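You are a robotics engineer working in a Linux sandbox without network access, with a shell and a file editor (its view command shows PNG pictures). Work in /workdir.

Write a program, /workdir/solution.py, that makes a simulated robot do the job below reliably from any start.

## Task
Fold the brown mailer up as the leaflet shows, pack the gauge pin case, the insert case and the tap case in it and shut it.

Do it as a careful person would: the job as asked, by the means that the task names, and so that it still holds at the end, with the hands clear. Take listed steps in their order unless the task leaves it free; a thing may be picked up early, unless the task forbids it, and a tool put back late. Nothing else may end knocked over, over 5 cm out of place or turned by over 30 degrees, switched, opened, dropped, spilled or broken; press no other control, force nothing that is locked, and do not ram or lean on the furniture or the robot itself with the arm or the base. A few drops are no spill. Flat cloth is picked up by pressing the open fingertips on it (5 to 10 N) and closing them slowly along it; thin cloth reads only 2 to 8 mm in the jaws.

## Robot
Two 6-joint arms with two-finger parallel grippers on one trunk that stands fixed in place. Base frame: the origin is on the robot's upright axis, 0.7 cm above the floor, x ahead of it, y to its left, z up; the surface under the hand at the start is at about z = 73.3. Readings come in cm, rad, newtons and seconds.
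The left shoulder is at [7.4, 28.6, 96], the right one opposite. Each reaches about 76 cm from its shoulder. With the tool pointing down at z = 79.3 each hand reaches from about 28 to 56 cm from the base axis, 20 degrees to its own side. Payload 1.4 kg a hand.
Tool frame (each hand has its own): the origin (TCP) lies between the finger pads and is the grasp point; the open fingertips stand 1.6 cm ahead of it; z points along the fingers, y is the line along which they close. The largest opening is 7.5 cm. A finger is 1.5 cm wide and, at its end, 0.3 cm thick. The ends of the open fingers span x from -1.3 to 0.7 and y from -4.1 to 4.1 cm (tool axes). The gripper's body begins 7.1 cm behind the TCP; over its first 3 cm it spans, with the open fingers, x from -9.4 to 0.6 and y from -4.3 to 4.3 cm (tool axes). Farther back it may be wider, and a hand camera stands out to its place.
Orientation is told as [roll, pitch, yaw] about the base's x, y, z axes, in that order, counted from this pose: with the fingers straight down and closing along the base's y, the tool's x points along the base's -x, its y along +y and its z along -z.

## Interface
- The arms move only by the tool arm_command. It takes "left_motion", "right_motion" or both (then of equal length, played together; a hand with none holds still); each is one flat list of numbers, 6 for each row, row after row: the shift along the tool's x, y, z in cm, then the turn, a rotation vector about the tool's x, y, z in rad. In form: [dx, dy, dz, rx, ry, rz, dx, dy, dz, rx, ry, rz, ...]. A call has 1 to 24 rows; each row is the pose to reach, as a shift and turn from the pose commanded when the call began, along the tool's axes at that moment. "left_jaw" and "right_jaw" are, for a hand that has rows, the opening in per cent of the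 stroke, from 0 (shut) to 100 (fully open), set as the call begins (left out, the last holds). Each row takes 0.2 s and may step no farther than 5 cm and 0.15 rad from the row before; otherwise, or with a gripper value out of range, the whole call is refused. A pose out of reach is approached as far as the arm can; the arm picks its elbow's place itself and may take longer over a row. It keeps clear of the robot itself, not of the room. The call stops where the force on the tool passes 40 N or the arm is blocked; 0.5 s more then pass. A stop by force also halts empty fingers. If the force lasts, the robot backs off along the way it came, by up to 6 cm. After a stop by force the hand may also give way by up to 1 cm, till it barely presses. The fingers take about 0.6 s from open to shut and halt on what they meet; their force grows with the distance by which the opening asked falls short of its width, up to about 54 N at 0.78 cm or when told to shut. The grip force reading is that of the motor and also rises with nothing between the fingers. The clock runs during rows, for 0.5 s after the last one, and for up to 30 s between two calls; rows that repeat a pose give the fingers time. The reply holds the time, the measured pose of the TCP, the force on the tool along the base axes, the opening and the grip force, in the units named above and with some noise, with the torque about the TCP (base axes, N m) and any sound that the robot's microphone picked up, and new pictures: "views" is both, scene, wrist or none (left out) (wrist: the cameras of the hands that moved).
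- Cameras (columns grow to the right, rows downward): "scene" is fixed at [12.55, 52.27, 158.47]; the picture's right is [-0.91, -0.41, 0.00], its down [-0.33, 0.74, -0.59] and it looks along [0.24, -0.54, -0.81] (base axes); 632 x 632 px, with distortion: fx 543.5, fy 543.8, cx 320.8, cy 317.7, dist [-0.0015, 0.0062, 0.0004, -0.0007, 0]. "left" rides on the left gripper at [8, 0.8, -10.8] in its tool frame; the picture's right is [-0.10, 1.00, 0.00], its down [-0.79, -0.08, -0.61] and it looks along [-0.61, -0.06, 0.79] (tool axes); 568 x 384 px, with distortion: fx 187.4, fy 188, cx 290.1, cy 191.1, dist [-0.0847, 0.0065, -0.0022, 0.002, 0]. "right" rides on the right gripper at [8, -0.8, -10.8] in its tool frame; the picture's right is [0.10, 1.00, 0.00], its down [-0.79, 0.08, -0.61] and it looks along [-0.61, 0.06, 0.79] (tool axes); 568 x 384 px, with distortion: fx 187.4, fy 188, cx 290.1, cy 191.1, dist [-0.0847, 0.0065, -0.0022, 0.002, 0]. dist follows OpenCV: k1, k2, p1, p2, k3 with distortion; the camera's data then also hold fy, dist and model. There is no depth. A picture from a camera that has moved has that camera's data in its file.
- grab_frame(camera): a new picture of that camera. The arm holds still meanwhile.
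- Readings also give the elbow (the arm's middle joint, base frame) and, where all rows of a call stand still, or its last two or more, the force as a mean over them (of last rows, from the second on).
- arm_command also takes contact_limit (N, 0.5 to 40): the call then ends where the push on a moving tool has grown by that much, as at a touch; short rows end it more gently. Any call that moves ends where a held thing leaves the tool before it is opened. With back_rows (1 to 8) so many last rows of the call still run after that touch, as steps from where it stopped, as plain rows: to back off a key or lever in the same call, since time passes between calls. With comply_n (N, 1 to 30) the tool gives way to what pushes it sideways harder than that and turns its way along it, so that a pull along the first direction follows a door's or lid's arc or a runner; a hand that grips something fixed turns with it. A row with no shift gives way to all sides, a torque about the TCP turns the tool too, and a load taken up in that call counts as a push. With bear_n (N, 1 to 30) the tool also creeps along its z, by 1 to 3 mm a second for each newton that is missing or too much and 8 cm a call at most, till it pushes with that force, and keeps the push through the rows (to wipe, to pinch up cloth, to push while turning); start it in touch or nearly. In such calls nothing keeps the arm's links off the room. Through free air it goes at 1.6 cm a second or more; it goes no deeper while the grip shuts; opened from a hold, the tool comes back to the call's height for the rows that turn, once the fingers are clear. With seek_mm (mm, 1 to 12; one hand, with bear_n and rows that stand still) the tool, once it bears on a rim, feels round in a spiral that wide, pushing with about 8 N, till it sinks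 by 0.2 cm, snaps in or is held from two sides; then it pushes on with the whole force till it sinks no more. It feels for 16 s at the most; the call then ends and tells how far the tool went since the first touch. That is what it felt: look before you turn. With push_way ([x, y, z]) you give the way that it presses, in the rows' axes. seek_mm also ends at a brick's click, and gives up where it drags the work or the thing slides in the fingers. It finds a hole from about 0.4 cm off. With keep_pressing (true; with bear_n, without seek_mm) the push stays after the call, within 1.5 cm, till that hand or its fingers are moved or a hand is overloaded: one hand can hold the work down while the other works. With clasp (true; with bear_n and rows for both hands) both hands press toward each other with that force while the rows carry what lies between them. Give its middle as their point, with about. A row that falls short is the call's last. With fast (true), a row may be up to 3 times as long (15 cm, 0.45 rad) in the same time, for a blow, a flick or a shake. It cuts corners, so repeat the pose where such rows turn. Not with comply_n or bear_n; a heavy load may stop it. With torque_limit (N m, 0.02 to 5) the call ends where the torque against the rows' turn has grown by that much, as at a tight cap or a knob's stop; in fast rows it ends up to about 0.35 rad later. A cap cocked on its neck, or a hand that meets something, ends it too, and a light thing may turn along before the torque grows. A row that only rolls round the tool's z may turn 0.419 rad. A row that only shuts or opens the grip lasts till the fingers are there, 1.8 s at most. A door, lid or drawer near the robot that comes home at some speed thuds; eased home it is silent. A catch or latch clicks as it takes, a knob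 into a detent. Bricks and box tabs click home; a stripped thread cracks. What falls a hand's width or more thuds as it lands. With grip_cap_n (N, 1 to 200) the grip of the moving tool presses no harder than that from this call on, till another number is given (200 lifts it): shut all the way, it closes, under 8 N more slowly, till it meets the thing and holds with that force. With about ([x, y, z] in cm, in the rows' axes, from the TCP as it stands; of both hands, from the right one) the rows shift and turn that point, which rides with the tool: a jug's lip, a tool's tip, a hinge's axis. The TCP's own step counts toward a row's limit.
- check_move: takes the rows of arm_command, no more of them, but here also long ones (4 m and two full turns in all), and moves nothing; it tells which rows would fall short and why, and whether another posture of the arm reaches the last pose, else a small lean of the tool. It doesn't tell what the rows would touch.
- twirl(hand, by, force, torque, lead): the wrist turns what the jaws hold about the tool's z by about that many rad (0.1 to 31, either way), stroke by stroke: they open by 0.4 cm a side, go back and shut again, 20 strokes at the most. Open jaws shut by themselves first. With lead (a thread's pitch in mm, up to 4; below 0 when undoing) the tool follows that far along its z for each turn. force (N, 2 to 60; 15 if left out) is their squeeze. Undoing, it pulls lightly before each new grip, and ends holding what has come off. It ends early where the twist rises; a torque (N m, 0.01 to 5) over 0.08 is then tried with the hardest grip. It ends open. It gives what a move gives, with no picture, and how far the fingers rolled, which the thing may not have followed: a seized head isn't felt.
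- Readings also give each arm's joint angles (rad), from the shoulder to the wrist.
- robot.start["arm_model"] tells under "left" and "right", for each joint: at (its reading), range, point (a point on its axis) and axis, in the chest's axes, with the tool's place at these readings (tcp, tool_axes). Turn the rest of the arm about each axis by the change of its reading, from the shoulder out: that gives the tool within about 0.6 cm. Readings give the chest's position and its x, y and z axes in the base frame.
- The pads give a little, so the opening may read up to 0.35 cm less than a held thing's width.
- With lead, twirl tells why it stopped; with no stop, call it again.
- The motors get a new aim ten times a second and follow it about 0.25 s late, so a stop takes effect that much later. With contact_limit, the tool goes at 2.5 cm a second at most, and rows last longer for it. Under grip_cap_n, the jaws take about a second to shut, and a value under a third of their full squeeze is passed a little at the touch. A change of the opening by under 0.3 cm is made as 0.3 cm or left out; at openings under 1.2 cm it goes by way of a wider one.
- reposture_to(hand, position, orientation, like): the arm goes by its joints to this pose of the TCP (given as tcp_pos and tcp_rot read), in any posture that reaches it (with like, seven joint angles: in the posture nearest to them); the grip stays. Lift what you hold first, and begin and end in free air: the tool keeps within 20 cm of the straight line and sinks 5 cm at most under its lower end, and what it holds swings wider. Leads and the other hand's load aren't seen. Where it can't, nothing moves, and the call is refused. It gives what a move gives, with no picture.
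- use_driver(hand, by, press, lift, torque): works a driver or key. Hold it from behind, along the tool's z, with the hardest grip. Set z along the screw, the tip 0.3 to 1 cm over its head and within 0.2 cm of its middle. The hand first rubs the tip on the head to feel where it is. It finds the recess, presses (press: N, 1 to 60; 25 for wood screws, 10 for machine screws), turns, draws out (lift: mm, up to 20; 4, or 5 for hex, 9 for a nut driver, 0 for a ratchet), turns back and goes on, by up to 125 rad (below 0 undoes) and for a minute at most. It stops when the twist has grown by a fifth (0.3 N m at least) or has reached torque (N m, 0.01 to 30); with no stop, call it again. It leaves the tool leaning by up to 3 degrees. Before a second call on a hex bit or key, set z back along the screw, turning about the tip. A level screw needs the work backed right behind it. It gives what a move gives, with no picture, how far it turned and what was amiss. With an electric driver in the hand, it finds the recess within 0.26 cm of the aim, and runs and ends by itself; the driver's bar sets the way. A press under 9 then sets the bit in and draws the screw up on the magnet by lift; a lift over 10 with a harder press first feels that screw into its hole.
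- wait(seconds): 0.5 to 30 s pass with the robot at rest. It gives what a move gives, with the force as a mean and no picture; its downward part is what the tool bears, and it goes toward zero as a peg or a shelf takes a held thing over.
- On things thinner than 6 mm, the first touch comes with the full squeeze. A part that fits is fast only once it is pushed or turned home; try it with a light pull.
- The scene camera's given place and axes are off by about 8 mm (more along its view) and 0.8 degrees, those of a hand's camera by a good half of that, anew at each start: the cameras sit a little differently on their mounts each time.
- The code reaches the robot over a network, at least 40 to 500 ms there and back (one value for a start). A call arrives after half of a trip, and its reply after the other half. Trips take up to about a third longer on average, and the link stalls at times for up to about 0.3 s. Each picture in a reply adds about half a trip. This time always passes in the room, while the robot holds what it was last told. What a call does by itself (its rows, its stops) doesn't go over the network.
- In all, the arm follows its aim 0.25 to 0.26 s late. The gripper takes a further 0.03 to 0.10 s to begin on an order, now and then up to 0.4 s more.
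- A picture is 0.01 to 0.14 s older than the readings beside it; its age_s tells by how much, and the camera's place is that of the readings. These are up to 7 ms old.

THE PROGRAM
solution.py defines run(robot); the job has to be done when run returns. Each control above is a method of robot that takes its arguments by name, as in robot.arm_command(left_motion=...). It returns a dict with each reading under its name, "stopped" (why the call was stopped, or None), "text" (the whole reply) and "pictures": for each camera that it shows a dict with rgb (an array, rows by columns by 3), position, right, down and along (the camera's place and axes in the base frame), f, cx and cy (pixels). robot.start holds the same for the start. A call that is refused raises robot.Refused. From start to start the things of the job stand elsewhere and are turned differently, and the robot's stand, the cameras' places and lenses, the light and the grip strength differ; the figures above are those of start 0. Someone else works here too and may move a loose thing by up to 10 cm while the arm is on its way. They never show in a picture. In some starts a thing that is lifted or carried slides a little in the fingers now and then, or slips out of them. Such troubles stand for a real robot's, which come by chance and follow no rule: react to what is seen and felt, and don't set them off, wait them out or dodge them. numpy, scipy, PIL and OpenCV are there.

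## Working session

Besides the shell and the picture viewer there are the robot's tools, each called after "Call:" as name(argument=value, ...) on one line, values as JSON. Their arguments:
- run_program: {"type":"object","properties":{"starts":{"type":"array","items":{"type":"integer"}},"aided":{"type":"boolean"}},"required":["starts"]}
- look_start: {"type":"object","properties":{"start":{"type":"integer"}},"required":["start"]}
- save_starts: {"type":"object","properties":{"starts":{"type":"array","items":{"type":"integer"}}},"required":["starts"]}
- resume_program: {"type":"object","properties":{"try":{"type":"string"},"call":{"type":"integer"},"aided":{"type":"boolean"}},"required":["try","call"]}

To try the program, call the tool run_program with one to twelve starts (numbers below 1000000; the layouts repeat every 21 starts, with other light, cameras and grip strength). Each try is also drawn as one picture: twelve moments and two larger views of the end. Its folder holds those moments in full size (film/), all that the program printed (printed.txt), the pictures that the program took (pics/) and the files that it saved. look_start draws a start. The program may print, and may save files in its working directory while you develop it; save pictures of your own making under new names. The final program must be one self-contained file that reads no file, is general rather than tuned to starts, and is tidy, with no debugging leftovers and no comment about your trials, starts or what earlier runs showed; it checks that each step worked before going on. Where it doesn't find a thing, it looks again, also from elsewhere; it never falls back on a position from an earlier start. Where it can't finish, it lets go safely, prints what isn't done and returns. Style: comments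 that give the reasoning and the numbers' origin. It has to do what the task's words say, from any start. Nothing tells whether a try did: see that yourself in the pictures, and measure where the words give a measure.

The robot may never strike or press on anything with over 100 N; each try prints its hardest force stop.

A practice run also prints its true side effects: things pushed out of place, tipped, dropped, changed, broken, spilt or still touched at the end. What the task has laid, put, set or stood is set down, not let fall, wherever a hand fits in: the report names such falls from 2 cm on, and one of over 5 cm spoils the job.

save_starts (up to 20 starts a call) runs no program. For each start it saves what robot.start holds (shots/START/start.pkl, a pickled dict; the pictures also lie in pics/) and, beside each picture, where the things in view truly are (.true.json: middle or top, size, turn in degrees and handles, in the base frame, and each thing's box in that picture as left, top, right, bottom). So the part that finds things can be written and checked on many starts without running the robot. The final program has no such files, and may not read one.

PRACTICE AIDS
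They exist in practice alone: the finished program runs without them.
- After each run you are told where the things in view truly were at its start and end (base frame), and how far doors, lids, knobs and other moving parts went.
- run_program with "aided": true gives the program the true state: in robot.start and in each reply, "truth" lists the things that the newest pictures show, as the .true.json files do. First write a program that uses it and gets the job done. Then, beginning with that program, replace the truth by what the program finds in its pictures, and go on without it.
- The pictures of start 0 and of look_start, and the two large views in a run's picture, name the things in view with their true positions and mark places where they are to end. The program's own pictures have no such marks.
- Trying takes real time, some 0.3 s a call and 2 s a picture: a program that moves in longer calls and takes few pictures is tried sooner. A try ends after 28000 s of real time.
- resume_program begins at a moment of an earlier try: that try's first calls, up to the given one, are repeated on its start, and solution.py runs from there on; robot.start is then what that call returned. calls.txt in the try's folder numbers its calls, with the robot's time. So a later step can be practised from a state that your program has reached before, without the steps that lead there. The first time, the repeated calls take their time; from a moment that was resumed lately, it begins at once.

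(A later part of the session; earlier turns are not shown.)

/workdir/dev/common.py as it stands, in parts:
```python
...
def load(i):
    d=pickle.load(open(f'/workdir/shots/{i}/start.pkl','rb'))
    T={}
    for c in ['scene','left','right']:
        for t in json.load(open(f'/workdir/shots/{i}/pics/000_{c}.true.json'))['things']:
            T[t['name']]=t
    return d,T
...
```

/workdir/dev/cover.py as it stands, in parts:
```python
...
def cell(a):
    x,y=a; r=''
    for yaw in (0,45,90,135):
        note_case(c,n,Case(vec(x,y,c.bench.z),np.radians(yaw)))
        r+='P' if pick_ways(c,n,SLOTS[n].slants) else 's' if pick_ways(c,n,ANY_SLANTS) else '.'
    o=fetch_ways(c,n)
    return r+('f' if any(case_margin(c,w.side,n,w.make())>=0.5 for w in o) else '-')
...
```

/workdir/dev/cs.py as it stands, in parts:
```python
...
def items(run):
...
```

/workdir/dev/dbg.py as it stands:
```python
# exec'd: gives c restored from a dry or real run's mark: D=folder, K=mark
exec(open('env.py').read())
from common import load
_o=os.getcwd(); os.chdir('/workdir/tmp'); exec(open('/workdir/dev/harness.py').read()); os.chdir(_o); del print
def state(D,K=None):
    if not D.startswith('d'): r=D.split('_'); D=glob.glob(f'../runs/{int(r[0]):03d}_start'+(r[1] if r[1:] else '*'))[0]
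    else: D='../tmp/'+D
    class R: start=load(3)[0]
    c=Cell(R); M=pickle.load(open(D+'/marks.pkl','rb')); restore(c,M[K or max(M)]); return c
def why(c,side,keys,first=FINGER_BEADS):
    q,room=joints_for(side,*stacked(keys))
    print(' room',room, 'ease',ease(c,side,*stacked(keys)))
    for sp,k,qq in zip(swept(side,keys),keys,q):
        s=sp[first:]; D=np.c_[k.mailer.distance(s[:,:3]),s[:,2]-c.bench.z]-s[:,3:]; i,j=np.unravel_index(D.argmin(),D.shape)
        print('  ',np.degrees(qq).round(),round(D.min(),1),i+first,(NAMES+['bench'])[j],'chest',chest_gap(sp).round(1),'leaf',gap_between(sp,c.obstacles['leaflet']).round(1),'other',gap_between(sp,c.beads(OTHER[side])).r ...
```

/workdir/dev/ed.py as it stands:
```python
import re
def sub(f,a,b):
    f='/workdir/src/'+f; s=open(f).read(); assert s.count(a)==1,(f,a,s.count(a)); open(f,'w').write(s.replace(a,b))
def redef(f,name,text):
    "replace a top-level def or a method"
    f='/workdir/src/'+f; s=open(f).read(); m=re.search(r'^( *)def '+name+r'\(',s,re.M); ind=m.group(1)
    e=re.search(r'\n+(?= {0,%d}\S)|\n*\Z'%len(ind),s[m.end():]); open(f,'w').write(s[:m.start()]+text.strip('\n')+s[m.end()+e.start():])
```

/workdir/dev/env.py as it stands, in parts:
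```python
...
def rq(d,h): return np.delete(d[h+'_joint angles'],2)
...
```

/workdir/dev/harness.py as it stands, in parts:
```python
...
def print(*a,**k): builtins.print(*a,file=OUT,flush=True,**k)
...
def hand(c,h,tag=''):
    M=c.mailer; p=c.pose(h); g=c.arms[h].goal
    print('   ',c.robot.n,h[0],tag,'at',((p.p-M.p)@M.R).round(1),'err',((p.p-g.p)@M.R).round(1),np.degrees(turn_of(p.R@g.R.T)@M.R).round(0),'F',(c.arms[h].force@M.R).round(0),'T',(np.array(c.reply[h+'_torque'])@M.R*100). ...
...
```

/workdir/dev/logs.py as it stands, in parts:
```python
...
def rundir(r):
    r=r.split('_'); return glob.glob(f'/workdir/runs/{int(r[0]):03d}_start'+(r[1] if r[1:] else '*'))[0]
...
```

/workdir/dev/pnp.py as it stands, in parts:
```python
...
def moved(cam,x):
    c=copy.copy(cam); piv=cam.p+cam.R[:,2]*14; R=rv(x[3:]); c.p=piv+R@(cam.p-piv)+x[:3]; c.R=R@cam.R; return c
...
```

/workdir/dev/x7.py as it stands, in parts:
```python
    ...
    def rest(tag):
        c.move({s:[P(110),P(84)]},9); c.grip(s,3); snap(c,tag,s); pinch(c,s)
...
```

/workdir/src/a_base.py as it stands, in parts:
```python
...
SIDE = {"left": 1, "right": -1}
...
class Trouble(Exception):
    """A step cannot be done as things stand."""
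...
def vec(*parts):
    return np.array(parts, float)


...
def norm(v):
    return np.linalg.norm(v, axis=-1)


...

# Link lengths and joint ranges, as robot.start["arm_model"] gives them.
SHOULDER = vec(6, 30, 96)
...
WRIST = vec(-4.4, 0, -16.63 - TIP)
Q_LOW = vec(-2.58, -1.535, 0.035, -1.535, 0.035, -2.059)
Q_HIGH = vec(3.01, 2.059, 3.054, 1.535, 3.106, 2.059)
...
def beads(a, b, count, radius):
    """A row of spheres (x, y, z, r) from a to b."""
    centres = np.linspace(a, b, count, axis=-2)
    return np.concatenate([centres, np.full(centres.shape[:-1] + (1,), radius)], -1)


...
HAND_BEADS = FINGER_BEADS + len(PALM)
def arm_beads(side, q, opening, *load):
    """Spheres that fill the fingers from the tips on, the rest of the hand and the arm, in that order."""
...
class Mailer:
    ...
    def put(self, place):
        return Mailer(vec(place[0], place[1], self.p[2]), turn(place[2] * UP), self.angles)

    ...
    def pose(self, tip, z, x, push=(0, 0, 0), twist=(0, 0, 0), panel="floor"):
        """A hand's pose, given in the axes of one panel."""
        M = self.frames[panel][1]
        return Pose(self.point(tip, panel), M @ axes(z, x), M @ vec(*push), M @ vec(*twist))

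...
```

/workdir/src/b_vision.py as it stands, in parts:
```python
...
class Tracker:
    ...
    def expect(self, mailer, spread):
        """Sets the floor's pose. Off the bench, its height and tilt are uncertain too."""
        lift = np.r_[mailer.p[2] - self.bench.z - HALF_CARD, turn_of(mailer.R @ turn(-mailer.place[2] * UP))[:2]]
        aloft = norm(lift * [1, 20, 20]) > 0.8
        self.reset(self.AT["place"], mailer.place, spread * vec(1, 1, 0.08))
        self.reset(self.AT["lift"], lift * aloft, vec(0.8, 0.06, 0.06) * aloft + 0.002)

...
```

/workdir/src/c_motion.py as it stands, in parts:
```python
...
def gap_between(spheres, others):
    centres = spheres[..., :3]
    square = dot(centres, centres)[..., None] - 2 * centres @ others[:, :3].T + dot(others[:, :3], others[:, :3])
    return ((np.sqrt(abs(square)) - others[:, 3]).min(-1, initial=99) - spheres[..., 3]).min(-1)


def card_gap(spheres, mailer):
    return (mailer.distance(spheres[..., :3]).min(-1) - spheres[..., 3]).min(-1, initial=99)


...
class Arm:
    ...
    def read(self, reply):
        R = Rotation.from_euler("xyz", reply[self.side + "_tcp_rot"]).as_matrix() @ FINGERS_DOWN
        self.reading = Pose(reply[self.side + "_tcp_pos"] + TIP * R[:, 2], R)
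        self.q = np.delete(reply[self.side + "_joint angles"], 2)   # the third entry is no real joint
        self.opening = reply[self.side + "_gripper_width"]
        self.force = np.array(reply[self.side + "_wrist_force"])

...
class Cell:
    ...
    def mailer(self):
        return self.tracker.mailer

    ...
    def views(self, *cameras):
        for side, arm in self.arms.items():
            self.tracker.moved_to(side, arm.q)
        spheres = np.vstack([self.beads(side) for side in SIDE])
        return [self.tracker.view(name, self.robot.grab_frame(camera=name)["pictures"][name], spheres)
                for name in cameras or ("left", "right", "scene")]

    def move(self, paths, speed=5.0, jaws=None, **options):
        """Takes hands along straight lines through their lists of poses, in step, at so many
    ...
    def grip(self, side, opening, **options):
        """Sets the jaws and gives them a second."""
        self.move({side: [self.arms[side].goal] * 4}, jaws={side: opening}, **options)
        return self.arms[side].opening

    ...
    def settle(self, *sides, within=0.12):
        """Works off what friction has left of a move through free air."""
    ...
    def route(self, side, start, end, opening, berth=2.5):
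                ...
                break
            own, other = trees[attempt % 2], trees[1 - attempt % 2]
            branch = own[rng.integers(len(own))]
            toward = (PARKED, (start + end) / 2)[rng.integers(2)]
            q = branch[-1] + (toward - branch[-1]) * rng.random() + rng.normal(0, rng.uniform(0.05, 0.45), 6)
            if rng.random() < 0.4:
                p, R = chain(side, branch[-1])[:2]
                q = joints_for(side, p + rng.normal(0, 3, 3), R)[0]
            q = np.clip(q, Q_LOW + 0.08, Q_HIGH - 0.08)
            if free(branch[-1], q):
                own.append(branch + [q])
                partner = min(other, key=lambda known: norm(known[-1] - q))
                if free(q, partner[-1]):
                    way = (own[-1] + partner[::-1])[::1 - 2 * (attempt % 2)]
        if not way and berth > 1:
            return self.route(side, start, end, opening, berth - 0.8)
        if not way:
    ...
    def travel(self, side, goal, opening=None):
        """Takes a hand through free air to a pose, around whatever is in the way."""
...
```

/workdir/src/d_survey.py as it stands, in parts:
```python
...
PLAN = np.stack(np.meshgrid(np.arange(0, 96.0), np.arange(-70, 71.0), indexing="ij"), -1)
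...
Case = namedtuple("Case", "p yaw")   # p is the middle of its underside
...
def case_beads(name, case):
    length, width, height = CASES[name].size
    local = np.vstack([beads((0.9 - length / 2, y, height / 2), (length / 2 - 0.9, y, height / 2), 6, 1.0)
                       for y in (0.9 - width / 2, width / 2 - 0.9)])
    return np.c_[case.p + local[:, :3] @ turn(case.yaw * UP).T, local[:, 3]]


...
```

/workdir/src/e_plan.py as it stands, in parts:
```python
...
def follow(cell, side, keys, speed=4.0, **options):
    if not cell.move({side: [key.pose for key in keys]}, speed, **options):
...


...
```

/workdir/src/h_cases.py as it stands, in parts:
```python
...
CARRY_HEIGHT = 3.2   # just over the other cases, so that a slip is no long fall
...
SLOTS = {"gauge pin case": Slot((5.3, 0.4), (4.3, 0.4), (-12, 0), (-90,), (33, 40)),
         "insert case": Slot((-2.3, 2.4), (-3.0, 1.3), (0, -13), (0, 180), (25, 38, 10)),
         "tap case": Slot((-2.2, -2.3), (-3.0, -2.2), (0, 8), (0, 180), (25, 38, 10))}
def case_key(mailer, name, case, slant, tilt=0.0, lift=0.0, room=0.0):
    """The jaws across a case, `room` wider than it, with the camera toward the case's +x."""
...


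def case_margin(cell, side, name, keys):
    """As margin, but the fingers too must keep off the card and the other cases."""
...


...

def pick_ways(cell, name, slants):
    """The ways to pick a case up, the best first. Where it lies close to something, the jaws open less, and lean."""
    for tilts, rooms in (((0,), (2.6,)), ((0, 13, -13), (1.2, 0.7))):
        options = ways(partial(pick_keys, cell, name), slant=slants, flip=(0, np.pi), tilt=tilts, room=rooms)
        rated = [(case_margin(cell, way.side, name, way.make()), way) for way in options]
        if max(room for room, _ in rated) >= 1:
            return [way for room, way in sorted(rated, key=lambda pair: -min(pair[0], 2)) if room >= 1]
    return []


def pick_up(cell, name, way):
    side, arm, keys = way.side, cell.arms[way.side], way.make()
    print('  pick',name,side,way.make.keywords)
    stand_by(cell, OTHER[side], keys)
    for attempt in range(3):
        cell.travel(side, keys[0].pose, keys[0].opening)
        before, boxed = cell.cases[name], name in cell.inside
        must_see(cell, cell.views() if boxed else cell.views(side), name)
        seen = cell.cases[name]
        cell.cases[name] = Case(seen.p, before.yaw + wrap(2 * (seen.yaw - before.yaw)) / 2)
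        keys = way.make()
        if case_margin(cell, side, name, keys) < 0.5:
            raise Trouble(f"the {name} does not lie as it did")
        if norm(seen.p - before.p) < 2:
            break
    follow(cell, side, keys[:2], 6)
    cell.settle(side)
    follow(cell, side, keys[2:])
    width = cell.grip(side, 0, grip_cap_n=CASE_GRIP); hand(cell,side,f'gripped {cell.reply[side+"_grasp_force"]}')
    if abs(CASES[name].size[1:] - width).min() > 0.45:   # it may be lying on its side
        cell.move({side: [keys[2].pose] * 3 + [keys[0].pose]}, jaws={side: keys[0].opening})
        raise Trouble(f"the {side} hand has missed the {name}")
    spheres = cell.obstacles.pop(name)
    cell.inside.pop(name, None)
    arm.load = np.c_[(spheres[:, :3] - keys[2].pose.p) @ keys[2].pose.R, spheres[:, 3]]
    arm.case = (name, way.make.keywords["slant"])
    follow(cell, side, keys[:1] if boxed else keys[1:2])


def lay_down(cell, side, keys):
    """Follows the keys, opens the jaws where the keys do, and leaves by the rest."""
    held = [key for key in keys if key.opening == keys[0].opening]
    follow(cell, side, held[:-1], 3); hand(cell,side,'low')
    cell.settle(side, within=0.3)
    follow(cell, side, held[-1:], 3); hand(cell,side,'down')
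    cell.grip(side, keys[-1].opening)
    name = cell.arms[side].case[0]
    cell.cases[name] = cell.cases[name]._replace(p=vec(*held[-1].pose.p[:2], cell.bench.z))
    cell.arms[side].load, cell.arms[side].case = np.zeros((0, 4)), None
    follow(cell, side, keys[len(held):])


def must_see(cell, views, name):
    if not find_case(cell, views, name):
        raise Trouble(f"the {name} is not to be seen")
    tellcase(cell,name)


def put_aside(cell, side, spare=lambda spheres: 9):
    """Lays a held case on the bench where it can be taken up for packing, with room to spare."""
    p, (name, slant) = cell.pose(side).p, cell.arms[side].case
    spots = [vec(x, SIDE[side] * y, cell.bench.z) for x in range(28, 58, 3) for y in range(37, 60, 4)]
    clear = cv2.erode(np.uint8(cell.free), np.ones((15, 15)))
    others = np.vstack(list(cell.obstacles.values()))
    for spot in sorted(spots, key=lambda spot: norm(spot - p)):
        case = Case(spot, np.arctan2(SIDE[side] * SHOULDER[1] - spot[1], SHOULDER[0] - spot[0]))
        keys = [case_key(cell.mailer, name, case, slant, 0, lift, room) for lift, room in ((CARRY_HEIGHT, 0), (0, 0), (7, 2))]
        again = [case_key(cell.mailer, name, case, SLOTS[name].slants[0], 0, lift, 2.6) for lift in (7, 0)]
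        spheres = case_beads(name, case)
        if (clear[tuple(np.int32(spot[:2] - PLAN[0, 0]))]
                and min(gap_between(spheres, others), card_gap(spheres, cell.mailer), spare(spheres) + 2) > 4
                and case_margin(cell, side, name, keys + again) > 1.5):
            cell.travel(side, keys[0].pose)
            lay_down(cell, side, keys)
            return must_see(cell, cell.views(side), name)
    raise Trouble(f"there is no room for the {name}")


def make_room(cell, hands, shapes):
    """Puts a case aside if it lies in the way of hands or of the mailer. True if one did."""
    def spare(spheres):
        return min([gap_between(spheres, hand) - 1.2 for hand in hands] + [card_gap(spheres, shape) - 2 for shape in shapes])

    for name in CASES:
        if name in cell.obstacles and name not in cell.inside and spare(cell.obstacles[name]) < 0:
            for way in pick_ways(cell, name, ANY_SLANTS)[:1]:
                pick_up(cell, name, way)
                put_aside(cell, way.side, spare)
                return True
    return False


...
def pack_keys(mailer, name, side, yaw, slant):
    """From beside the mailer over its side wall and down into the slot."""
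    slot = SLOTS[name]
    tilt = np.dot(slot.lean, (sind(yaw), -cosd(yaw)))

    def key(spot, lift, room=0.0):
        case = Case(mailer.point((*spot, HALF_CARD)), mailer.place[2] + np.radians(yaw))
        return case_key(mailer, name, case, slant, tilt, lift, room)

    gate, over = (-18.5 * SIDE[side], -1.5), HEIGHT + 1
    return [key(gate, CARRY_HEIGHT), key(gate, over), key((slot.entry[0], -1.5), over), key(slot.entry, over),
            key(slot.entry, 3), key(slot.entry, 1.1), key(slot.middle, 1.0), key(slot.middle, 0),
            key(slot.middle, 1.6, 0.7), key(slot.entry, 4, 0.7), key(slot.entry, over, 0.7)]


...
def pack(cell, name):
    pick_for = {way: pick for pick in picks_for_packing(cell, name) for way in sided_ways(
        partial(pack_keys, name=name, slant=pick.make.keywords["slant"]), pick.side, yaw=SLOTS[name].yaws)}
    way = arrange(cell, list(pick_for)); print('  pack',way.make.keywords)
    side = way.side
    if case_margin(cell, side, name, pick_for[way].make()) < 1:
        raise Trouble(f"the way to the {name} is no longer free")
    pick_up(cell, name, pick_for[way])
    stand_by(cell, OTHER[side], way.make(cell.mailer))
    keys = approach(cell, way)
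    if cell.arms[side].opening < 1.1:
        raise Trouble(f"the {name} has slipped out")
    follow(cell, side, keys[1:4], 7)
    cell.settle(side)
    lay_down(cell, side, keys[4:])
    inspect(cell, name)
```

```bash
cd /workdir/dev; cat st.py; python3 st.py 63_107 552 574 right; python3 st.py 63_113 575 594 right
```

```text
# st.py run from to hand : readings in the mailer's believed frame
exec(open('logs.py').read())
L=pickle.load(open(rundir(sys.argv[1])+'/log.pkl','rb')); h=sys.argv[4]; t=Tracker.__new__(Tracker); t.bench=Bench()
t.x=[e for e in L if 'x' in e][0]['x']; t.refresh()
for e in L[1:]:
    if 'x' in e: t.x=e['x']; t.refresh()
    if int(sys.argv[2])<=e['n']<=int(sys.argv[3]):
        if 'x' in e: print(e['n'],*e['pictures'],end='; '); continue
        M=t.mailer; c=chain(h,rq(e,h)+t.offset(h)); print(e['n'],e['time_s'],((c.p-M.p)@M.R).round(1),(c.R[:,2]@M.R).round(2),'F',(e[h+'_wrist_force']@M.R).round(),'T',(e[h+'_torque']@M.R*100).round(),e[h+'_gripper_width'],rq(e,h))
552 930.1 [42.1 10.   3.4] [ 0.08  0.51 -0.85] F [-1. -0. -5.] T [ 7. -1.  0.] 4.39 [-0.17  0.7   1.76  0.16  1.53 -0.  ]
553 931.3 [42.1  9.8  6.5] [ 0.09  0.51 -0.85] F [-0. -0. -4.] T [ 3. -1.  6.] 4.39 [-0.17  0.63  1.74  0.26  1.53 -0.  ]
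554 936.6 [18.7 -2.1  3.9] [ 0.18  0.52 -0.84] F [-1. -0.  1.] T [-3. -6. -7.] 4.39 [0.57 0.51 2.06 0.21 1.98 0.43]
555 left; 556 right; 557 scene; 558 938.3 [18.7 -1.9  4. ] [ 0.18  0.53 -0.83] F [-1.  3. -1.] T [-8.  3. -0.] 4.39 [0.57 0.51 2.07 0.2  1.98 0.42]
559 939.3 [18.6 -2.1  4. ] [ 0.18  0.53 -0.83] F [-3.  5. -4.] T [-9.  7.  1.] 4.39 [0.57 0.51 2.07 0.2  1.98 0.42]
560 940.4 [18.7 -1.9  4.2] [ 0.18  0.53 -0.83] F [-4.  5. -3.] T [-13.   5.  -2.] 4.39 [0.57 0.5  2.08 0.2  1.98 0.42]
561 941.4 [18.6 -1.7  4.3] [ 0.18  0.54 -0.82] F [-4.  5. -3.] T [-7.  7. -1.] 4.39 [0.57 0.5  2.08 0.19 1.99 0.41]
562 945.3 [ 4.8 -0.1  7.5] [ 0.19  0.53 -0.83] F [ 7. -6. -0.] T [ 5.  7. -6.] 4.36 [0.81 0.79 1.4  0.71 2.07 0.68]
563 946.4 [4.3 0.6 8.1] [ 0.17  0.55 -0.82] F [-0. -1. -4.] T [-11.   4.  -2.] 4.36 [0.81 0.79 1.38 0.7  2.07 0.67]
564 947.5 [4.4 0.3 7.7] [ 0.18  0.55 -0.82] F [-6.  6. -2.] T [-12.   0.   9.] 4.36 [0.81 0.79 1.4  0.69 2.08 0.67]
565 948.5 [4.7 0.  7.6] [ 0.19  0.53 -0.82] F [-1.  0. -4.] T [ 6. -5.  3.] 4.36 [0.81 0.79 1.4  0.71 2.07 0.67]
566 949.6 [4.7 0.2 7.7] [ 0.18  0.53 -0.82] F [ 1. -1. -4.] T [-15.  -2.  10.] 4.36 [0.81 0.79 1.39 0.71 2.07 0.67]
567 952.9 [3.5 2.5 6.8] [ 0.13  0.64 -0.76] F [-4.  1.  8.] T [-1. 19. -6.] 4.36 [0.81 0.8  1.47 0.48 2.11 0.65]
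568 953.9 [3.5 2.5 6.7] [ 0.14  0.64 -0.76] F [ 0. -4. 15.] T [ 2. 29.  2.] 4.36 [0.81 0.8  1.47 0.48 2.11 0.65]
569 955.0 [3.5 2.5 6.7] [ 0.14  0.64 -0.76] F [ 2. -4. 15.] T [-1. 29.  2.] 4.36 [0.81 0.8  1.47 0.48 2.11 0.65]
570 956.1 [3.5 2.5 6.7] [ 0.14  0.64 -0.76] F [ 0. -5. 14.] T [ 7. 27.  2.] 4.36 [0.81 0.8  1.47 0.48 2.11 0.65]
571 957.1 [3.5 2.5 6.7] [ 0.14  0.64 -0.76] F [ 1. -4. 17.] T [ 2. 30.  6.] 4.36 [0.81 0.8  1.47 0.48 2.11 0.65]
572 958.1 [3.5 2.5 6.5] [ 0.13  0.63 -0.76] F [ 4. -9. 19.] T [ 2. 42. -1.] 4.36 [0.81 0.8  1.47 0.48 2.11 0.65]
573 959.8 [2.9 3.7 6.6] [ 0.11  0.67 -0.74] F [ 1. -5. 17.] T [ 5. 41.  5.] 5.02 [0.8  0.81 1.47 0.42 2.12 0.65]
574 962.7 [4.6 0.8 8.5] [ 0.19  0.56 -0.81] F [ 0.  0. -2.] T [ 7. -0.  4.] 5.05 [0.81 0.78 1.39 0.7  2.09 0.67]
575 943.7 [36.5  8.9  6.2] [ 0.08  0.52 -0.85] F [-1.  1. -5.] T [ 5. -7. -1.] 4.36 [-0.12  0.5   1.9   0.09  1.57 -0.  ]
576 947.3 [18.5 -4.7  6.2] [ 0.17  0.52 -0.84] F [-2.  4. -3.] T [-12.   2.   9.] 4.36 [0.56 0.23 2.29 0.12 1.99 0.34]
577 948.5 [18.5 -2.   3.8] [ 0.18  0.53 -0.83] F [ 1. -5.  1.] T [-3. -5. -5.] 4.36 [0.52 0.37 2.24 0.01 1.98 0.31]
578 left; 579 right; 580 scene; 581 949.9 [18.6 -1.8  3.8] [ 0.17  0.54 -0.82] F [-2.  1. -2.] T [-2. -1. -3.] 4.36 [ 0.52  0.37  2.24 -0.    1.98  0.3 ]
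582 950.9 [19.  -2.   3.7] [ 0.18  0.53 -0.83] F [-3.  4. -5.] T [-1.  6. -2.] 4.36 [0.51 0.36 2.25 0.   1.98 0.3 ]
583 951.9 [19.  -1.9  4. ] [ 0.18  0.54 -0.82] F [-0.  0. -6.] T [3. 4. 6.] 4.36 [0.51 0.36 2.25 0.   1.98 0.3 ]
584 952.9 [18.7 -1.8  4.2] [ 0.18  0.54 -0.82] F [ 1.  1. -6.] T [4. 6. 7.] 4.36 [0.52 0.35 2.25 0.01 1.98 0.3 ]
585 953.9 [18.8 -1.8  4.2] [ 0.18  0.54 -0.82] F [ 1. -1. -7.] T [4. 3. 7.] 4.36 [0.51 0.35 2.25 0.01 1.98 0.3 ]
586 957.8 [4.6 0.1 7.6] [ 0.19  0.54 -0.82] F [ 5. -5. -1.] T [10.  5. -7.] 4.36 [0.79 0.62 1.64 0.5  2.09 0.6 ]
587 958.8 [4.6 0.2 7.8] [ 0.18  0.54 -0.82] F [-5.  4. -2.] T [ 0. -5. -6.] 4.36 [0.79 0.61 1.64 0.5  2.09 0.59]
588 962.0 [3.3 2.4 6.8] [ 0.12  0.63 -0.76] F [-4. -3. 11.] T [-16.   8.  -5.] 4.36 [0.79 0.62 1.71 0.27 2.11 0.57]
589 963.0 [3.2 2.4 6.7] [ 0.12  0.63 -0.77] F [ 2. -6. 17.] T [-27.   7.  13.] 4.38 [0.79 0.62 1.71 0.27 2.11 0.57]
590 964.0 [3.2 2.4 6.7] [ 0.12  0.63 -0.77] F [ 2. -6. 16.] T [-24.   8.  12.] 4.36 [0.79 0.62 1.71 0.27 2.11 0.57]
591 965.0 [3.1 2.4 6.7] [ 0.12  0.63 -0.76] F [ 2. -6. 16.] T [-31.  13.  17.] 4.36 [0.79 0.62 1.71 0.27 2.11 0.57]
592 966.0 [3.1 2.4 6.7] [ 0.12  0.63 -0.76] F [ 2. -6. 16.] T [-27.  13.  16.] 4.36 [0.79 0.62 1.71 0.27 2.11 0.57]
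593 967.0 [2.8 3.4 6.4] [ 0.11  0.66 -0.75] F [ 4. -6. 18.] T [-27.  14.  16.] 4.38 [0.78 0.64 1.71 0.21 2.12 0.57]
594 968.6 [2.4 4.1 6.3] [ 0.1   0.67 -0.73] F [ 0. -3. 14.] T [-8.  9. 14.] 5.06 [0.78 0.65 1.71 0.16 2.12 0.58]
```

```bash
cd /workdir; d=$(ls -d runs/063_start114*); grep -n -E "MARK|pick|cs |fetch|no room|edge|drag" $d/out.txt | cut -c1-170 | head -60; cat dev/cover.py
```

```text
7:  edge 19.0 0.12 leaflet 58.0
8:  cs 21 gauge 0.38 [ 28.3 -36.9] 104 | [27.0, -37.4, 75.4] 106.0 0
9:  cs 21 inser 0.38 [43.8 31.5] 79 | [43.9, 30.7, 75.4] 79.0 0
10:  cs 21 tap c 0.38 [ 44.1 -36.4] 103 | [43.0, -36.8, 75.4] 102.0 0
11:== MARK 21 find the mailer t 42.0 cpu 3
24:== MARK 48 pry the front wall up t 102.3 cpu 4
25:  pick tap case right {'slant': 20, 'flip': 3.141592653589793, 'tilt': 0, 'room': 2.6}
26:  cs 53 tap c 0.77 [ 44.  -36.1] 103 | [43.0, -36.8, 75.4] 102.0 0
30:  cs 67 tap c 0.77 [ 40.  -45.1] 156 | [38.8, -45.3, 75.4] 155.0 0
31:  drag [  36.43   -3.01 -138.78] [  40.    -12.   -160.01] goal [  40.    -12.   -160.01]
32:  >> 79 dragged 0.96 [ 40.4 -11.1  74.5] -154 | 39.6 -12.1 74.7 -155.0 0 FW=32/35
37:== MARK 105 fold the front wall t 227.8 cpu 9
46:== MARK 157 fold the back wall t 333.5 cpu 12
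54:== MARK 218 fold the left front ear t 455.7 cpu 24
59:== MARK 259 fold the left back ear t 530.0 cpu 25
60:  pick gauge pin case right {'slant': 20, 'flip': 3.141592653589793, 'tilt': 0, 'room': 2.6}
61:  cs 268 gauge 0.66 [ 28.  -36.9] 108 | [27.0, -37.4, 75.4] 106.0 0
64:TROUBLE 15 ['carry_out', 'fold_ear', 'arrange', 'make_room', 'pick_up']
66:  pick gauge pin case right {'slant': 20, 'flip': 3.141592653589793, 'tilt': 0, 'room': 2.6}
67:  cs 283 gauge 0.67 [ 25.7 -28.2] 108 | [25.2, -28.8, 75.4] 106.0 0
71:  cs 297 gauge 0.68 [ 49.5 -36.9] 169 | [48.2, -37.7, 75.4] 169.0 0
76:== MARK 333 fold the right front ear t 680.7 cpu 29
77:  pick gauge pin case right {'slant': 20, 'flip': 3.141592653589793, 'tilt': 0, 'room': 2.6}
78:  cs 339 gauge 0.69 [ 49.4 -36.8] 169 | [48.2, -37.7, 75.4] 169.0 0
80:fold the right back ear: there is no room for the gauge pin case
84:  cs 358 gauge 0.69 [ 49.4 -37.1] 171 | [47.8, -37.9, 75.4] 170.0 0
86:  pick gauge pin case right {'slant': 20, 'flip': 3.141592653589793, 'tilt': 0, 'room': 2.6}
87:  cs 365 gauge 0.69 [ 48.6 -37.1] 171 | [47.8, -37.9, 75.4] 170.0 0
89:fold the right back ear: there is no room for the gauge pin case
93:  cs 378 gauge 0.68 [ 50.  -37.2] 170 | [48.4, -38.2, 75.4] 169.0 0
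95:  pick gauge pin case right {'slant': 20, 'flip': 3.141592653589793, 'tilt': 0, 'room': 2.6}
96:  cs 385 gauge 0.69 [ 49.5 -37.3] 170 | [48.4, -38.2, 75.4] 169.0 0
98:fold the right back ear: there is no room for the gauge pin case
102:  cs 401 gauge 0.67 [ 49.6 -37.2] 171 | [47.8, -38.1, 75.4] 170.0 0
104:  pick gauge pin case right {'slant': 20, 'flip': 3.141592653589793, 'tilt': 0, 'room': 2.6}
105:  cs 407 gauge 0.68 [ 48.7 -37.3] 171 | [47.8, -38.1, 75.4] 170.0 0
107:fold the right back ear: there is no room for the gauge pin case
111:  cs 425 gauge 0.69 [ 49.8 -37. ] 171 | [48.3, -37.9, 75.4] 169.0 0
113:  pick gauge pin case right {'slant': 20, 'flip': 3.141592653589793, 'tilt': 0, 'room': 2.6}
114:  cs 432 gauge 0.68 [ 49.3 -37. ] 171 | [48.3, -37.9, 75.4] 169.0 0
116:fold the right back ear: there is no room for the gauge pin case
120:  cs 451 gauge 0.67 [ 49.8 -37.1] 169 | [48.1, -38.0, 75.4] 167.0 0
122:  pick gauge pin case right {'slant': 20, 'flip': 3.141592653589793, 'tilt': 0, 'room': 2.6}
123:  cs 458 gauge 0.69 [ 48.9 -37.1] 168 | [48.1, -38.0, 75.4] 167.0 0
125:fold the right back ear: there is no room for the gauge pin case
129:  cs 475 gauge 0.68 [ 50.  -37.1] 171 | [48.4, -38.0, 75.4] 170.0 0
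131:  pick gauge pin case right {'slant': 20, 'flip': 3.141592653589793, 'tilt': 0, 'room': 2.6}
132:  cs 482 gauge 0.68 [ 49.4 -37.1] 171 | [48.4, -38.0, 75.4] 170.0 0
134:fold the right back ear: there is no room for the gauge pin case
138:  cs 499 gauge 0.68 [ 49.6 -37.1] 170 | [48.0, -38.0, 75.4] 169.0 0
140:  pick gauge pin case right {'slant': 20, 'flip': 3.141592653589793, 'tilt': 0, 'room': 2.6}
141:  cs 505 gauge 0.70 [ 48.6 -37.1] 171 | [48.0, -38.0, 75.4] 169.0 0
145:TROUBLE 18 ['carry_out', 'fold_ear', 'arrange', 'make_room', 'pick_up', 'follow']
147:== MARK 515 end t 997.7 cpu 41
exec(open('dbg.py').read())
c=state('62_112',498); c.tracker.expect(c.mailer.put(vec(50,60,0)),1); n='gauge pin case'
c.obstacles={'leaflet':np.array([[200,0,0,1.]])}; c.bench.edge=12
from multiprocessing import Pool
def cell(a):
    x,y=a; r=''
    for yaw in (0,45,90,135):
        note_case(c,n,Case(vec(x,y,c.bench.z),np.radians(yaw)))
        r+='P' if pick_ways(c,n,SLOTS[n].slants) else 's' if pick_ways(c,n,ANY_SLANTS) else '.'
    o=fetch_ways(c,n)
    return r+('f' if any(case_margin(c,w.side,n,w.make())>=0.5 for w in o) else '-')
if 'fetch_ways' not in globals():
    ANY_SLANTS=(20,0)
    fetch_ways=lambda cell,name:[way for side in SIDE for way in sided_ways(partial(fetch_keys, cell, name), side, veer=(0, 35, -35), lean=(0, 30, 45, 60), camera=(1, -1))]
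Y=range(0,-61,-10); print('   ',*[f'{y:5d}' for y in Y])
with Pool(2) as p:
  for x in (17,19,21,23,25,28,32,45,58,62,66,70): print(x,'',*p.map(cell,[(x,y) for y in Y]))
```

```bash
cd /workdir; grep -n "class Bench" -A22 src/b_vision.py; cd dev; cat > spots.py <<'E'
exec(open('dbg.py').read())
c=state('63_114',333); n='gauge pin case'; side='right'
print(c.mailer.place, {k:v.p for k,v in c.cases.items()})
clear = cv2.erode(np.uint8(c.free), np.ones((15, 15)))
ob=dict(c.obstacles)
c.obstacles={'leaflet':ob['leaflet']}; c.tracker.expect(c.mailer.put(vec(50,60,0)),1)
Y=range(-12,-66,-4); print('  ',*[f'{y:4d}' for y in Y])
for x in range(19,68,3):
    row=[]
    for y in Y:
        spot=vec(x,y,c.bench.z); r=''
        for sw in (-0.8,0,0.8):
            case=Case(spot,sw+np.arctan2(SIDE[side] * SHOULDER[1] - spot[1], SHOULDER[0] - spot[0]))
            keys=[case_key(c.mailer,n,case,s,0,l,2.6) for s in (20,33) for l in (7,0)]
            r+='P' if case_margin(c,side,n,keys)>1.5 else '.'
        row.append(r+('c' if clear[tuple(np.int32(spot[:2]-PLAN[0,0]))] else ' '))
    print(x,*row)
E
python3 spots.py
```

```text
196:class Bench:
197-    """The work top: its height, its near edge (x = edge + slope * y), and its free depth."""
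198-
199-    def __init__(self):
200-        self.z, self.edge, self.slope, self.depth = 74.0, 15.0, 0.0, 65.0
201-
202-    def inward(self, points):
203-        return points[..., 0] - self.edge - self.slope * points[..., 1]
204-
205-    def holds(self, points):
206-        return (self.inward(points) > 1) & (self.inward(points) < self.depth) & (abs(points[..., 1] - 5) < 63)
207-
208-
209-def spans(**sizes):
210-    ends = np.cumsum(list(sizes.values()))
211-    return {name: np.arange(end - size, end) for (name, size), end in zip(sizes.items(), ends)}
212-
213-
214-class Tracker:
215-    """A Kalman filter over all that the pictures can tell.
216-
217-    It holds each arm's joint offsets (a steady part, and one that drifts with the posture), how
218-    each camera sits, the bench's height, and the mailer's pose and crease angles.
[39.99 -8.12 -1.59] {'gauge pin case': array([ 49.54, -36.91,  74.45]), 'insert case': array([43.77, 31.73, 74.45]), 'tap case': array([ 40.38, -44.28,  74.45])}
    -12  -16  -20  -24  -28  -32  -36  -40  -44  -48  -52  -56  -60  -64
19 ...  ...  ...  ...  ...  ...  ...  ...  ...  ...  P.P  P.P  P.P  PPP 
22 ...  ...  ...  ...  ...  ...c ...c ...c ...c ...c P.P  P.P  PPP  PPP 
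25 ..Pc ..Pc ..Pc ...c ...c ...c ...c P..c P..c P.Pc P.P  P.P  PPP  PPP 
28 ..Pc ..Pc ..Pc ..Pc ...c ...c P..c P..c P.Pc P.Pc P.P  P.P  PPP  PPP 
31 ..Pc ..Pc ..Pc ..Pc ..Pc P..c P..c P..c P.Pc P.Pc P.P  PPP  PPP  PPP 
34 .PPc .PPc P.Pc P.Pc P.Pc P.Pc P.Pc P.Pc PPPc PPPc PPP  PPP  PPP  PPP 
37 PPPc PPPc PPPc PPPc PPPc PPPc PPPc PPPc PPPc PPPc PPP  PPP  PPP  PPP 
40 PPPc PPPc PPPc PPPc PPPc PPPc PPPc PPPc PPPc PPPc PPP  PPP  PPP  PPP 
43 PPPc PPPc PPPc PPPc PPPc PPPc PPPc PPPc PPPc PPPc PPP  PPP  PPP  PPP 
46 PPPc PPPc PPPc PPPc PPPc PPPc PPPc PPPc PPPc PPPc PPP  PPP  PPP  PPP 
49 PPPc PPPc PPPc PPPc PPPc PPPc PPPc PPPc PPPc PPPc PPP  PPP  PPP  .P. 
52 PPPc PPPc PPPc PPP  PPP  PPP  .P.  PP.  PPP  PPP  PPP  PPP  .P.  ... 
55 PPPc PPP  PPP  PPP  ...  ...  ...  ...  ...  ...  ..P  ...  ...  ... 
58 .P.  PPP  P..  ...  ...  ...  ...  ...  ...  ...  ...  ...  ...  ... 
61 ...  ...  ...  ...  ...  ...  ...  ...  ...  ...  ...  ...  ...  ... 
64 ...  ...  ...  ...  ...  ...  ...  ...  ...  ...  ...  ...  ...  ... 
67 ...  ...  ...  ...  ...  ...  ...  ...  ...  ...  ...  ...  ...  ... 
```

View /workdir/runs/063_start114/film.png

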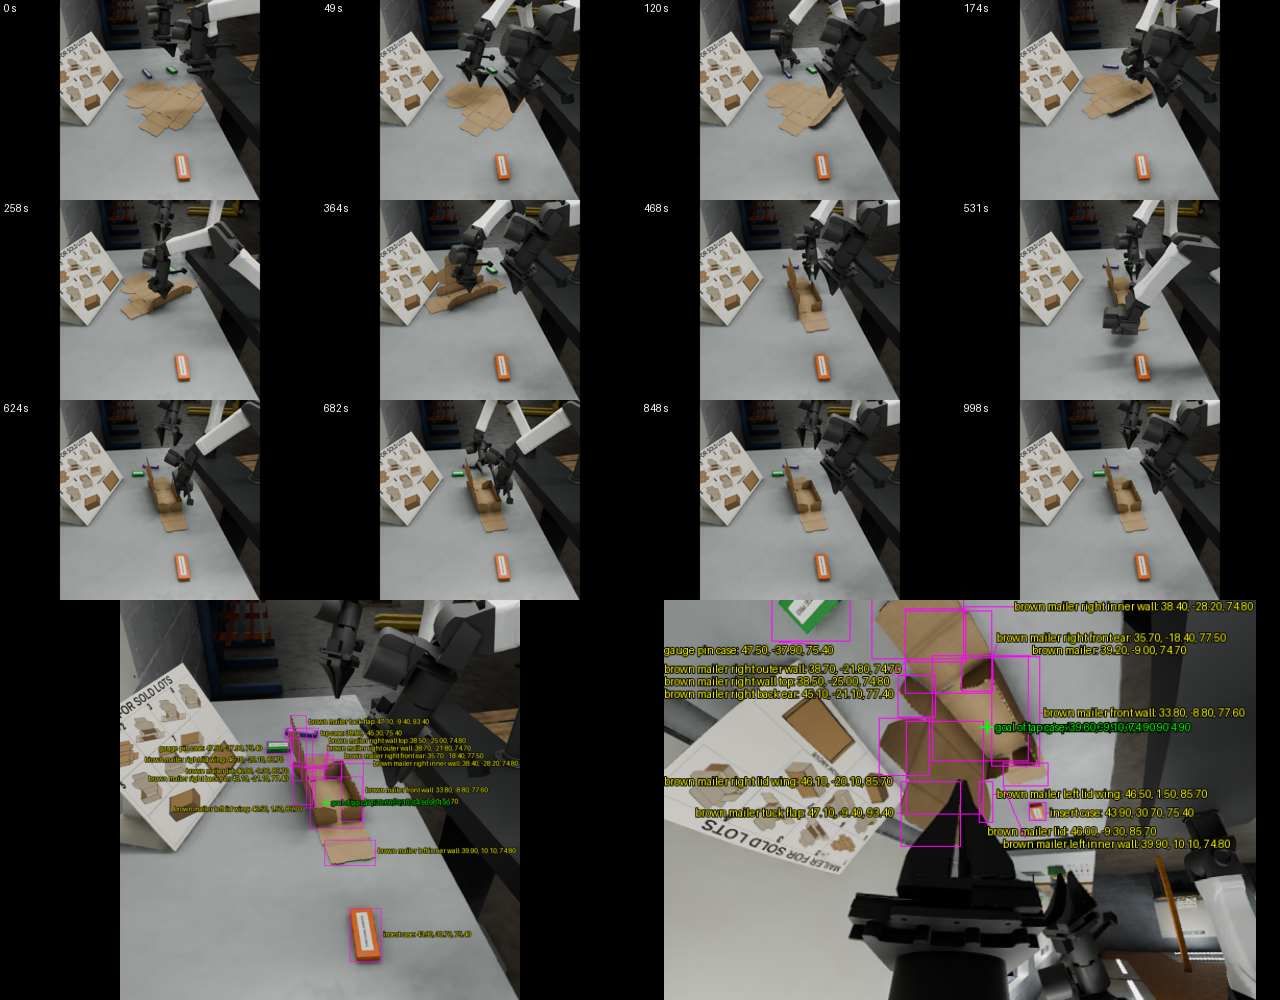

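```bash
cd /workdir/dev; cat > e1.py <<'E'
exec(open('ed.py').read())
H='h_cases.py'
sub(H,'HEIGHT + 1\n','HEIGHT + 2.3   # a case may hang a centimetre low in the jaws\n')
redef(H,'lay_down','''
def lay_down(cell, side, keys):
    """Follows the keys, opens the jaws where the keys do, and leaves by the rest."""
    arm, held = cell.arms[side], [key for key in keys if key.opening == keys[0].opening]
    name, above = arm.case[0], arm.goal
    follow(cell, side, held[:-1], 3); hand(cell,side,'low')
    if cell.pose(side).p[2] > arm.goal.p[2] + 1.5:
        cell.move({side: [above]})
        raise Trouble(f"the {name} has come down on something")
    cell.settle(side, within=0.3)
    follow(cell, side, held[-1:], 3); hand(cell,side,'down')
    cell.grip(side, keys[-1].opening)
    cell.cases[name] = cell.cases[name]._replace(p=vec(*held[-1].pose.p[:2], cell.bench.z))
    arm.load, arm.case = np.zeros((0, 4)), None
    follow(cell, side, keys[len(held):])
''')
redef(H,'put_aside','''
def aside_keys(cell, side, name, slant, spare=lambda spheres: 9):
    """Keys that lay a case on the bench where it can be taken up for packing: near by, but far out
    to the side, and with room to spare. None if there is no such spot."""
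    spots = [vec(x, SIDE[side] * y, cell.bench.z) for x in range(22, 60, 3) for y in range(17, 58, 4)]
    spots.sort(key=lambda spot: norm(spot - cell.cases[name].p) - 2 * min(abs(spot[1]), 45))
    clear = cv2.erode(np.uint8(cell.free), np.ones((7, 7)))
    others = np.vstack([spheres for other, spheres in cell.obstacles.items() if other != name])
    for gap, spot, veer in itertools.product((4, 2), spots, (0, 0.8, -0.8)):
        case = Case(spot, veer + np.arctan2(SIDE[side] * SHOULDER[1] - spot[1], SHOULDER[0] - spot[0]))
        spheres = case_beads(name, case)
        if (clear[tuple(np.int32(spheres[:, :2] - PLAN[0, 0]).T)].all()
                and min(gap_between(spheres, others), card_gap(spheres, cell.mailer), spare(spheres) + 2) > gap):
            key = partial(case_key, cell.mailer, name, case)
            keys = [key(slant, lift=CARRY_HEIGHT), key(slant), key(slant, lift=7, room=2)]
            again = [key(SLOTS[name].slants[0], lift=lift, room=2.6) for lift in (7, 0)]
            if case_margin(cell, side, name, keys + again) > 1.5:
                return keys
    return None


def put_aside(cell, side, keys=None):
    name, slant = cell.arms[side].case
    keys = keys or aside_keys(cell, side, name, slant)
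    if not keys:
        raise Trouble(f"there is no room for the {name}")
    cell.travel(side, keys[0].pose)
    lay_down(cell, side, keys)
    must_see(cell, cell.views(side), name)
''')
sub(H,'''                pick_up(cell, name, way)
                put_aside(cell, way.side, spare)
                return True
''','''                keys = aside_keys(cell, way.side, name, way.make.keywords["slant"], spare)
                if keys:
                    pick_up(cell, name, way)
                    put_aside(cell, way.side, keys)
                    return True
''')
sub(H,'"""Puts a case aside if it lies in the way of hands or of the mailer. True if one did."""','"""Puts a case aside if it lies in the way of hands or of the mailer. True if one was moved."""')
sub(H,'''def pick_ways(cell, name, slants):''','''def pick_margin(cell, name, way):
    """As case_margin, but no card may come between the fingers either."""
    keys = way.make()
    (p, R, *_), half = keys[-1].pose, keys[-1].opening / 2 - 0.5
    between_fingers = beads(p - R @ (0, half, 1), p - R @ (0, -half, 1), 12, 0.2)
    return case_margin(cell, way.side, name, keys) if card_gap(between_fingers, cell.mailer) > 0 else 0


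def pick_ways(cell, name, slants):''')
sub(H,'rated = [(case_margin(cell, way.side, name, way.make()), way) for way in options]','rated = [(pick_margin(cell, name, way), way) for way in options]')
sub(H,'if case_margin(cell, side, name, keys) < 0.5:\n            raise Trouble(f"the {name} does not','if pick_margin(cell, name, way) < 0.5:\n            raise Trouble(f"the {name} does not')
sub(H,'if case_margin(cell, side, name, pick_for[way].make()) < 1:','if pick_margin(cell, name, pick_for[way]) < 1:')
A='a_base.py'
sub(A,'# Link lengths and joint ranges, as robot.start["arm_model"] gives them.','# Link lengths and joint ranges, as robot.start["arm_model"] gives them. The elbow alone is kept\n# short of its range: it is straight at 0.24, and near there the robot may flip it over.')
sub(A,'-1.535, 0.035, -1.535, 0.035','-1.535, 0.4, -1.535, 0.035')
C='c_motion.py'
sub(C,'q = np.clip(q, Q_LOW + 0.08, Q_HIGH - 0.08)','q = np.clip(q, Q_LOW + (0.08, 0.08, 0.3, 0.08, 0.08, 0.08), Q_HIGH - 0.08)')
E
python3 e1.py; cd ..; grep -h "meet the other" runs/06*/out.txt runs/05*/out.txt | cut -c1-200 | tail -20; grep -l "meet the other" runs/06*/out.txt runs/05*/out.txt
```

```text
  !! 1018 None right hand out of reach, approached as far as the arm can: row 1 (row 1: the arm would meet the other arm; short by 0.4 cm and 0.017 rad)
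  !! 1019 None right hand out of reach, approached as far as the arm can: row 1 (row 1: the arm would meet the other arm; short by 1.1 cm and 0.052 rad)
  !! 1101 None right hand out of reach, approached as far as the arm can: row 13 (row 13: the arm would meet the other arm; short by 0.3 cm and 0.035 rad)
  !! 1102 None right hand out of reach, approached as far as the arm can: row 1 (row 1: the arm would meet the other arm; short by 0.3 cm and 0.017 rad)
  !! 1103 None right hand out of reach, approached as far as the arm can: row 1 (row 1: the arm would meet the other arm; short by 0.3 cm and 0.017 rad)
  !! 1104 None right hand out of reach, approached as far as the arm can: row 2 (row 2: the arm would meet the other arm; short by 2.3 cm and 0.0 rad)
  !! 1188 None right hand out of reach, approached as far as the arm can: row 14 (row 14: the arm would meet the other arm; short by 0.4 cm and 0.052 rad)
  !! 1189 None right hand out of reach, approached as far as the arm can: row 1 (row 1: the arm would meet the other arm; short by 0.3 cm and 0.017 rad)
  !! 1190 None right hand out of reach, approached as far as the arm can: row 1 (row 1: the arm would meet the other arm; short by 0.3 cm and 0.017 rad)
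  !! 1191 None right hand out of reach, approached as far as the arm can: row 1 (row 1: the arm would meet the other arm; short by 1.2 cm and 0.035 rad)
  !! 1260 None right hand out of reach, approached as far as the arm can: row 11 (row 11: the arm would meet the other arm; short by 0.4 cm and 0.035 rad)
  !! 1338 None right hand out of reach, approached as far as the arm can: row 12 (row 12: the arm would meet the other arm; short by 0.5 cm and 0.052 rad)
  !! 1339 None right hand out of reach, approached as far as the arm can: row 1 (row 1: the arm would meet the other arm; short by 0.4 cm and 0.035 rad)
  !! 1340 None right hand out of reach, approached as far as the arm can: row 1 (row 1: the arm would meet the other arm; short by 0.5 cm and 0.035 rad)
  !! 1341 None right hand out of reach, approached as far as the arm can: row 1 (row 1: the arm would meet the other arm; short by 1.4 cm and 0.052 rad)
  !! 585 None left hand out of reach, approached as far as the arm can: row 13 (row 13: the arm would meet the other arm; short by 0.9 cm and 0.087 rad)
  !! 586 None left hand out of reach, approached as far as the arm can: row 1 (row 1: the arm would meet the other arm; short by 0.4 cm and 0.07 rad)
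  !! 587 None left hand out of reach, approached as far as the arm can: row 1 (row 1: the arm would meet the other arm; short by 0.5 cm and 0.07 rad)
  !! 449 None left hand out of reach, approached as far as the arm can: row 14 (row 14: the arm would meet the other arm; short by 0.5 cm and 0.052 rad)
  !! 460 stopped in row 5 (left hand): the held thing left the tool; the commanded pose is now the measured one left hand out of reach, approached as far as the arm can: row 4 (row 4: the arm would me
runs/063_start112/out.txt
runs/063_start113/out.txt
runs/051_start4/out.txt
runs/051_start7/out.txt
runs/051_start9/out.txt
```

```bash
cd /workdir/dev; cat logs.py; cat > meet.py <<'E'
exec(open('logs.py').read())
for r in ('63_112','63_113','51_4','51_7','51_9'):
    L=pickle.load(open(rundir(r)+'/log.pkl','rb')); last=-9
    for e in L[1:]:
        if 'meet the other' in e.get('text','') and 'left_gripper_width' in e:
            if e['n']-last>3:
                A,B=[arm_beads(h,rq(e,h),e[h+'_gripper_width']) for h in SIDE]
                D=norm(A[:,None,:3]-B[None,:,:3])-A[:,None,3]-B[None,:,3]; i,j=np.unravel_index(D.argmin(),D.shape)
                print(r,e['n'],D.min().round(1),i-HAND_BEADS,j-HAND_BEADS,A[i].round(),B[j].round(), 'links', D[HAND_BEADS+3:].min().round(1), D[:,HAND_BEADS+3:].min().round(1))
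            last=e['n']
E
python3 meet.py | head -30
```

```text
exec(open('env.py').read())
import zlib,types
sys.modules['solmod']=types.ModuleType('solmod'); sys.modules['solmod'].Case=Case
def short(n): return ''.join(w[0] for w in n.split()).upper() if n!='lid' else 'LID'
def rundir(r):
    r=r.split('_'); return glob.glob(f'/workdir/runs/{int(r[0]):03d}_start'+(r[1] if r[1:] else '*'))[0]
def looks(run,least=3):
    """yields (call, tracker at the state before the look, views, truth)"""
    d=rundir(run); L=pickle.load(open(d+'/log.pkl','rb')); M=pickle.load(open(d+'/marks.pkl','rb')); S=pickle.loads(zlib.decompress(M[min(M)]))
    T={}; grp=[]
    for e in L+[{}]:
        if 'x' in e: grp.append(e)
        elif grp:
            if len(grp)>=least:
                t=Tracker.__new__(Tracker); t.__dict__.update(S['tr']); t.bench=Bench(); t.bench.__dict__.update(S['bench']); g=grp[0]; t.x,t.P=g['x'].copy(),g['P'].copy(); t.refresh()
                t.posture={h:rq(g,h) for h in SIDE}; V=[]
                for g in grp[:3]: V+=mkviews(t,dict(g,pictures={n:dict(p,rgb=cv2.imdecode(p['rgb'],1)[...,::-1].copy()) for n,p in g['pictures'].items()}))
                yield grp[0]['n'],t,V,T
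            grp=[]
        for x in e.get('truth') or []: T[x['name'].replace('brown mailer ','')]=dict(x,n=e.get('n',0))
63_112 582 1.5 11 -22 [  9.  31. 122.   5.] [ 15.  26. 120.   1.] links 1.5 13.7
63_113 599 3.9 11 -22 [  9.  31. 122.   5.] [ 18.  26. 121.   1.] links 3.9 14.7
51_4 458 3.8 1 -18 [41. -2. 97.  4.] [40. -7. 90.  2.] links 11.4 9.5
51_4 766 0.7 -10 1 [35.  8. 91.  2.] [38.  3. 92.  4.] links 12.1 8.0
51_4 853 0.8 -10 1 [34.  7. 91.  2.] [37.  2. 92.  4.] links 12.5 8.2
51_4 932 2.3 -10 1 [35.  7. 91.  2.] [34.  1. 95.  4.] links 11.5 11.3
51_4 1016 1.6 -10 1 [34.  7. 91.  2.] [34.  2. 94.  4.] links 11.1 10.8
51_4 1101 0.9 -10 1 [35.  7. 91.  2.] [38.  2. 92.  4.] links 12.4 8.5
51_4 1188 0.2 -10 1 [35.  7. 91.  2.] [38.  3. 92.  4.] links 11.6 7.1
51_4 1260 1.9 -10 1 [35.  7. 91.  2.] [35.  1. 94.  4.] links 11.5 10.9
51_4 1338 1.8 -10 1 [35.  7. 91.  2.] [34.  2. 95.  4.] links 11.1 10.9
51_7 585 2.9 1 -18 [41.  3. 96.  4.] [41. -3. 91.  2.] links 11.1 11.4
51_9 449 3.4 1 -18 [40. -1. 96.  4.] [38. -6. 90.  2.] links 11.0 11.0
51_9 460 1.1 1 -22 [34. -3. 95.  4.] [36. -7. 91.  1.] links 9.2 11.6
```

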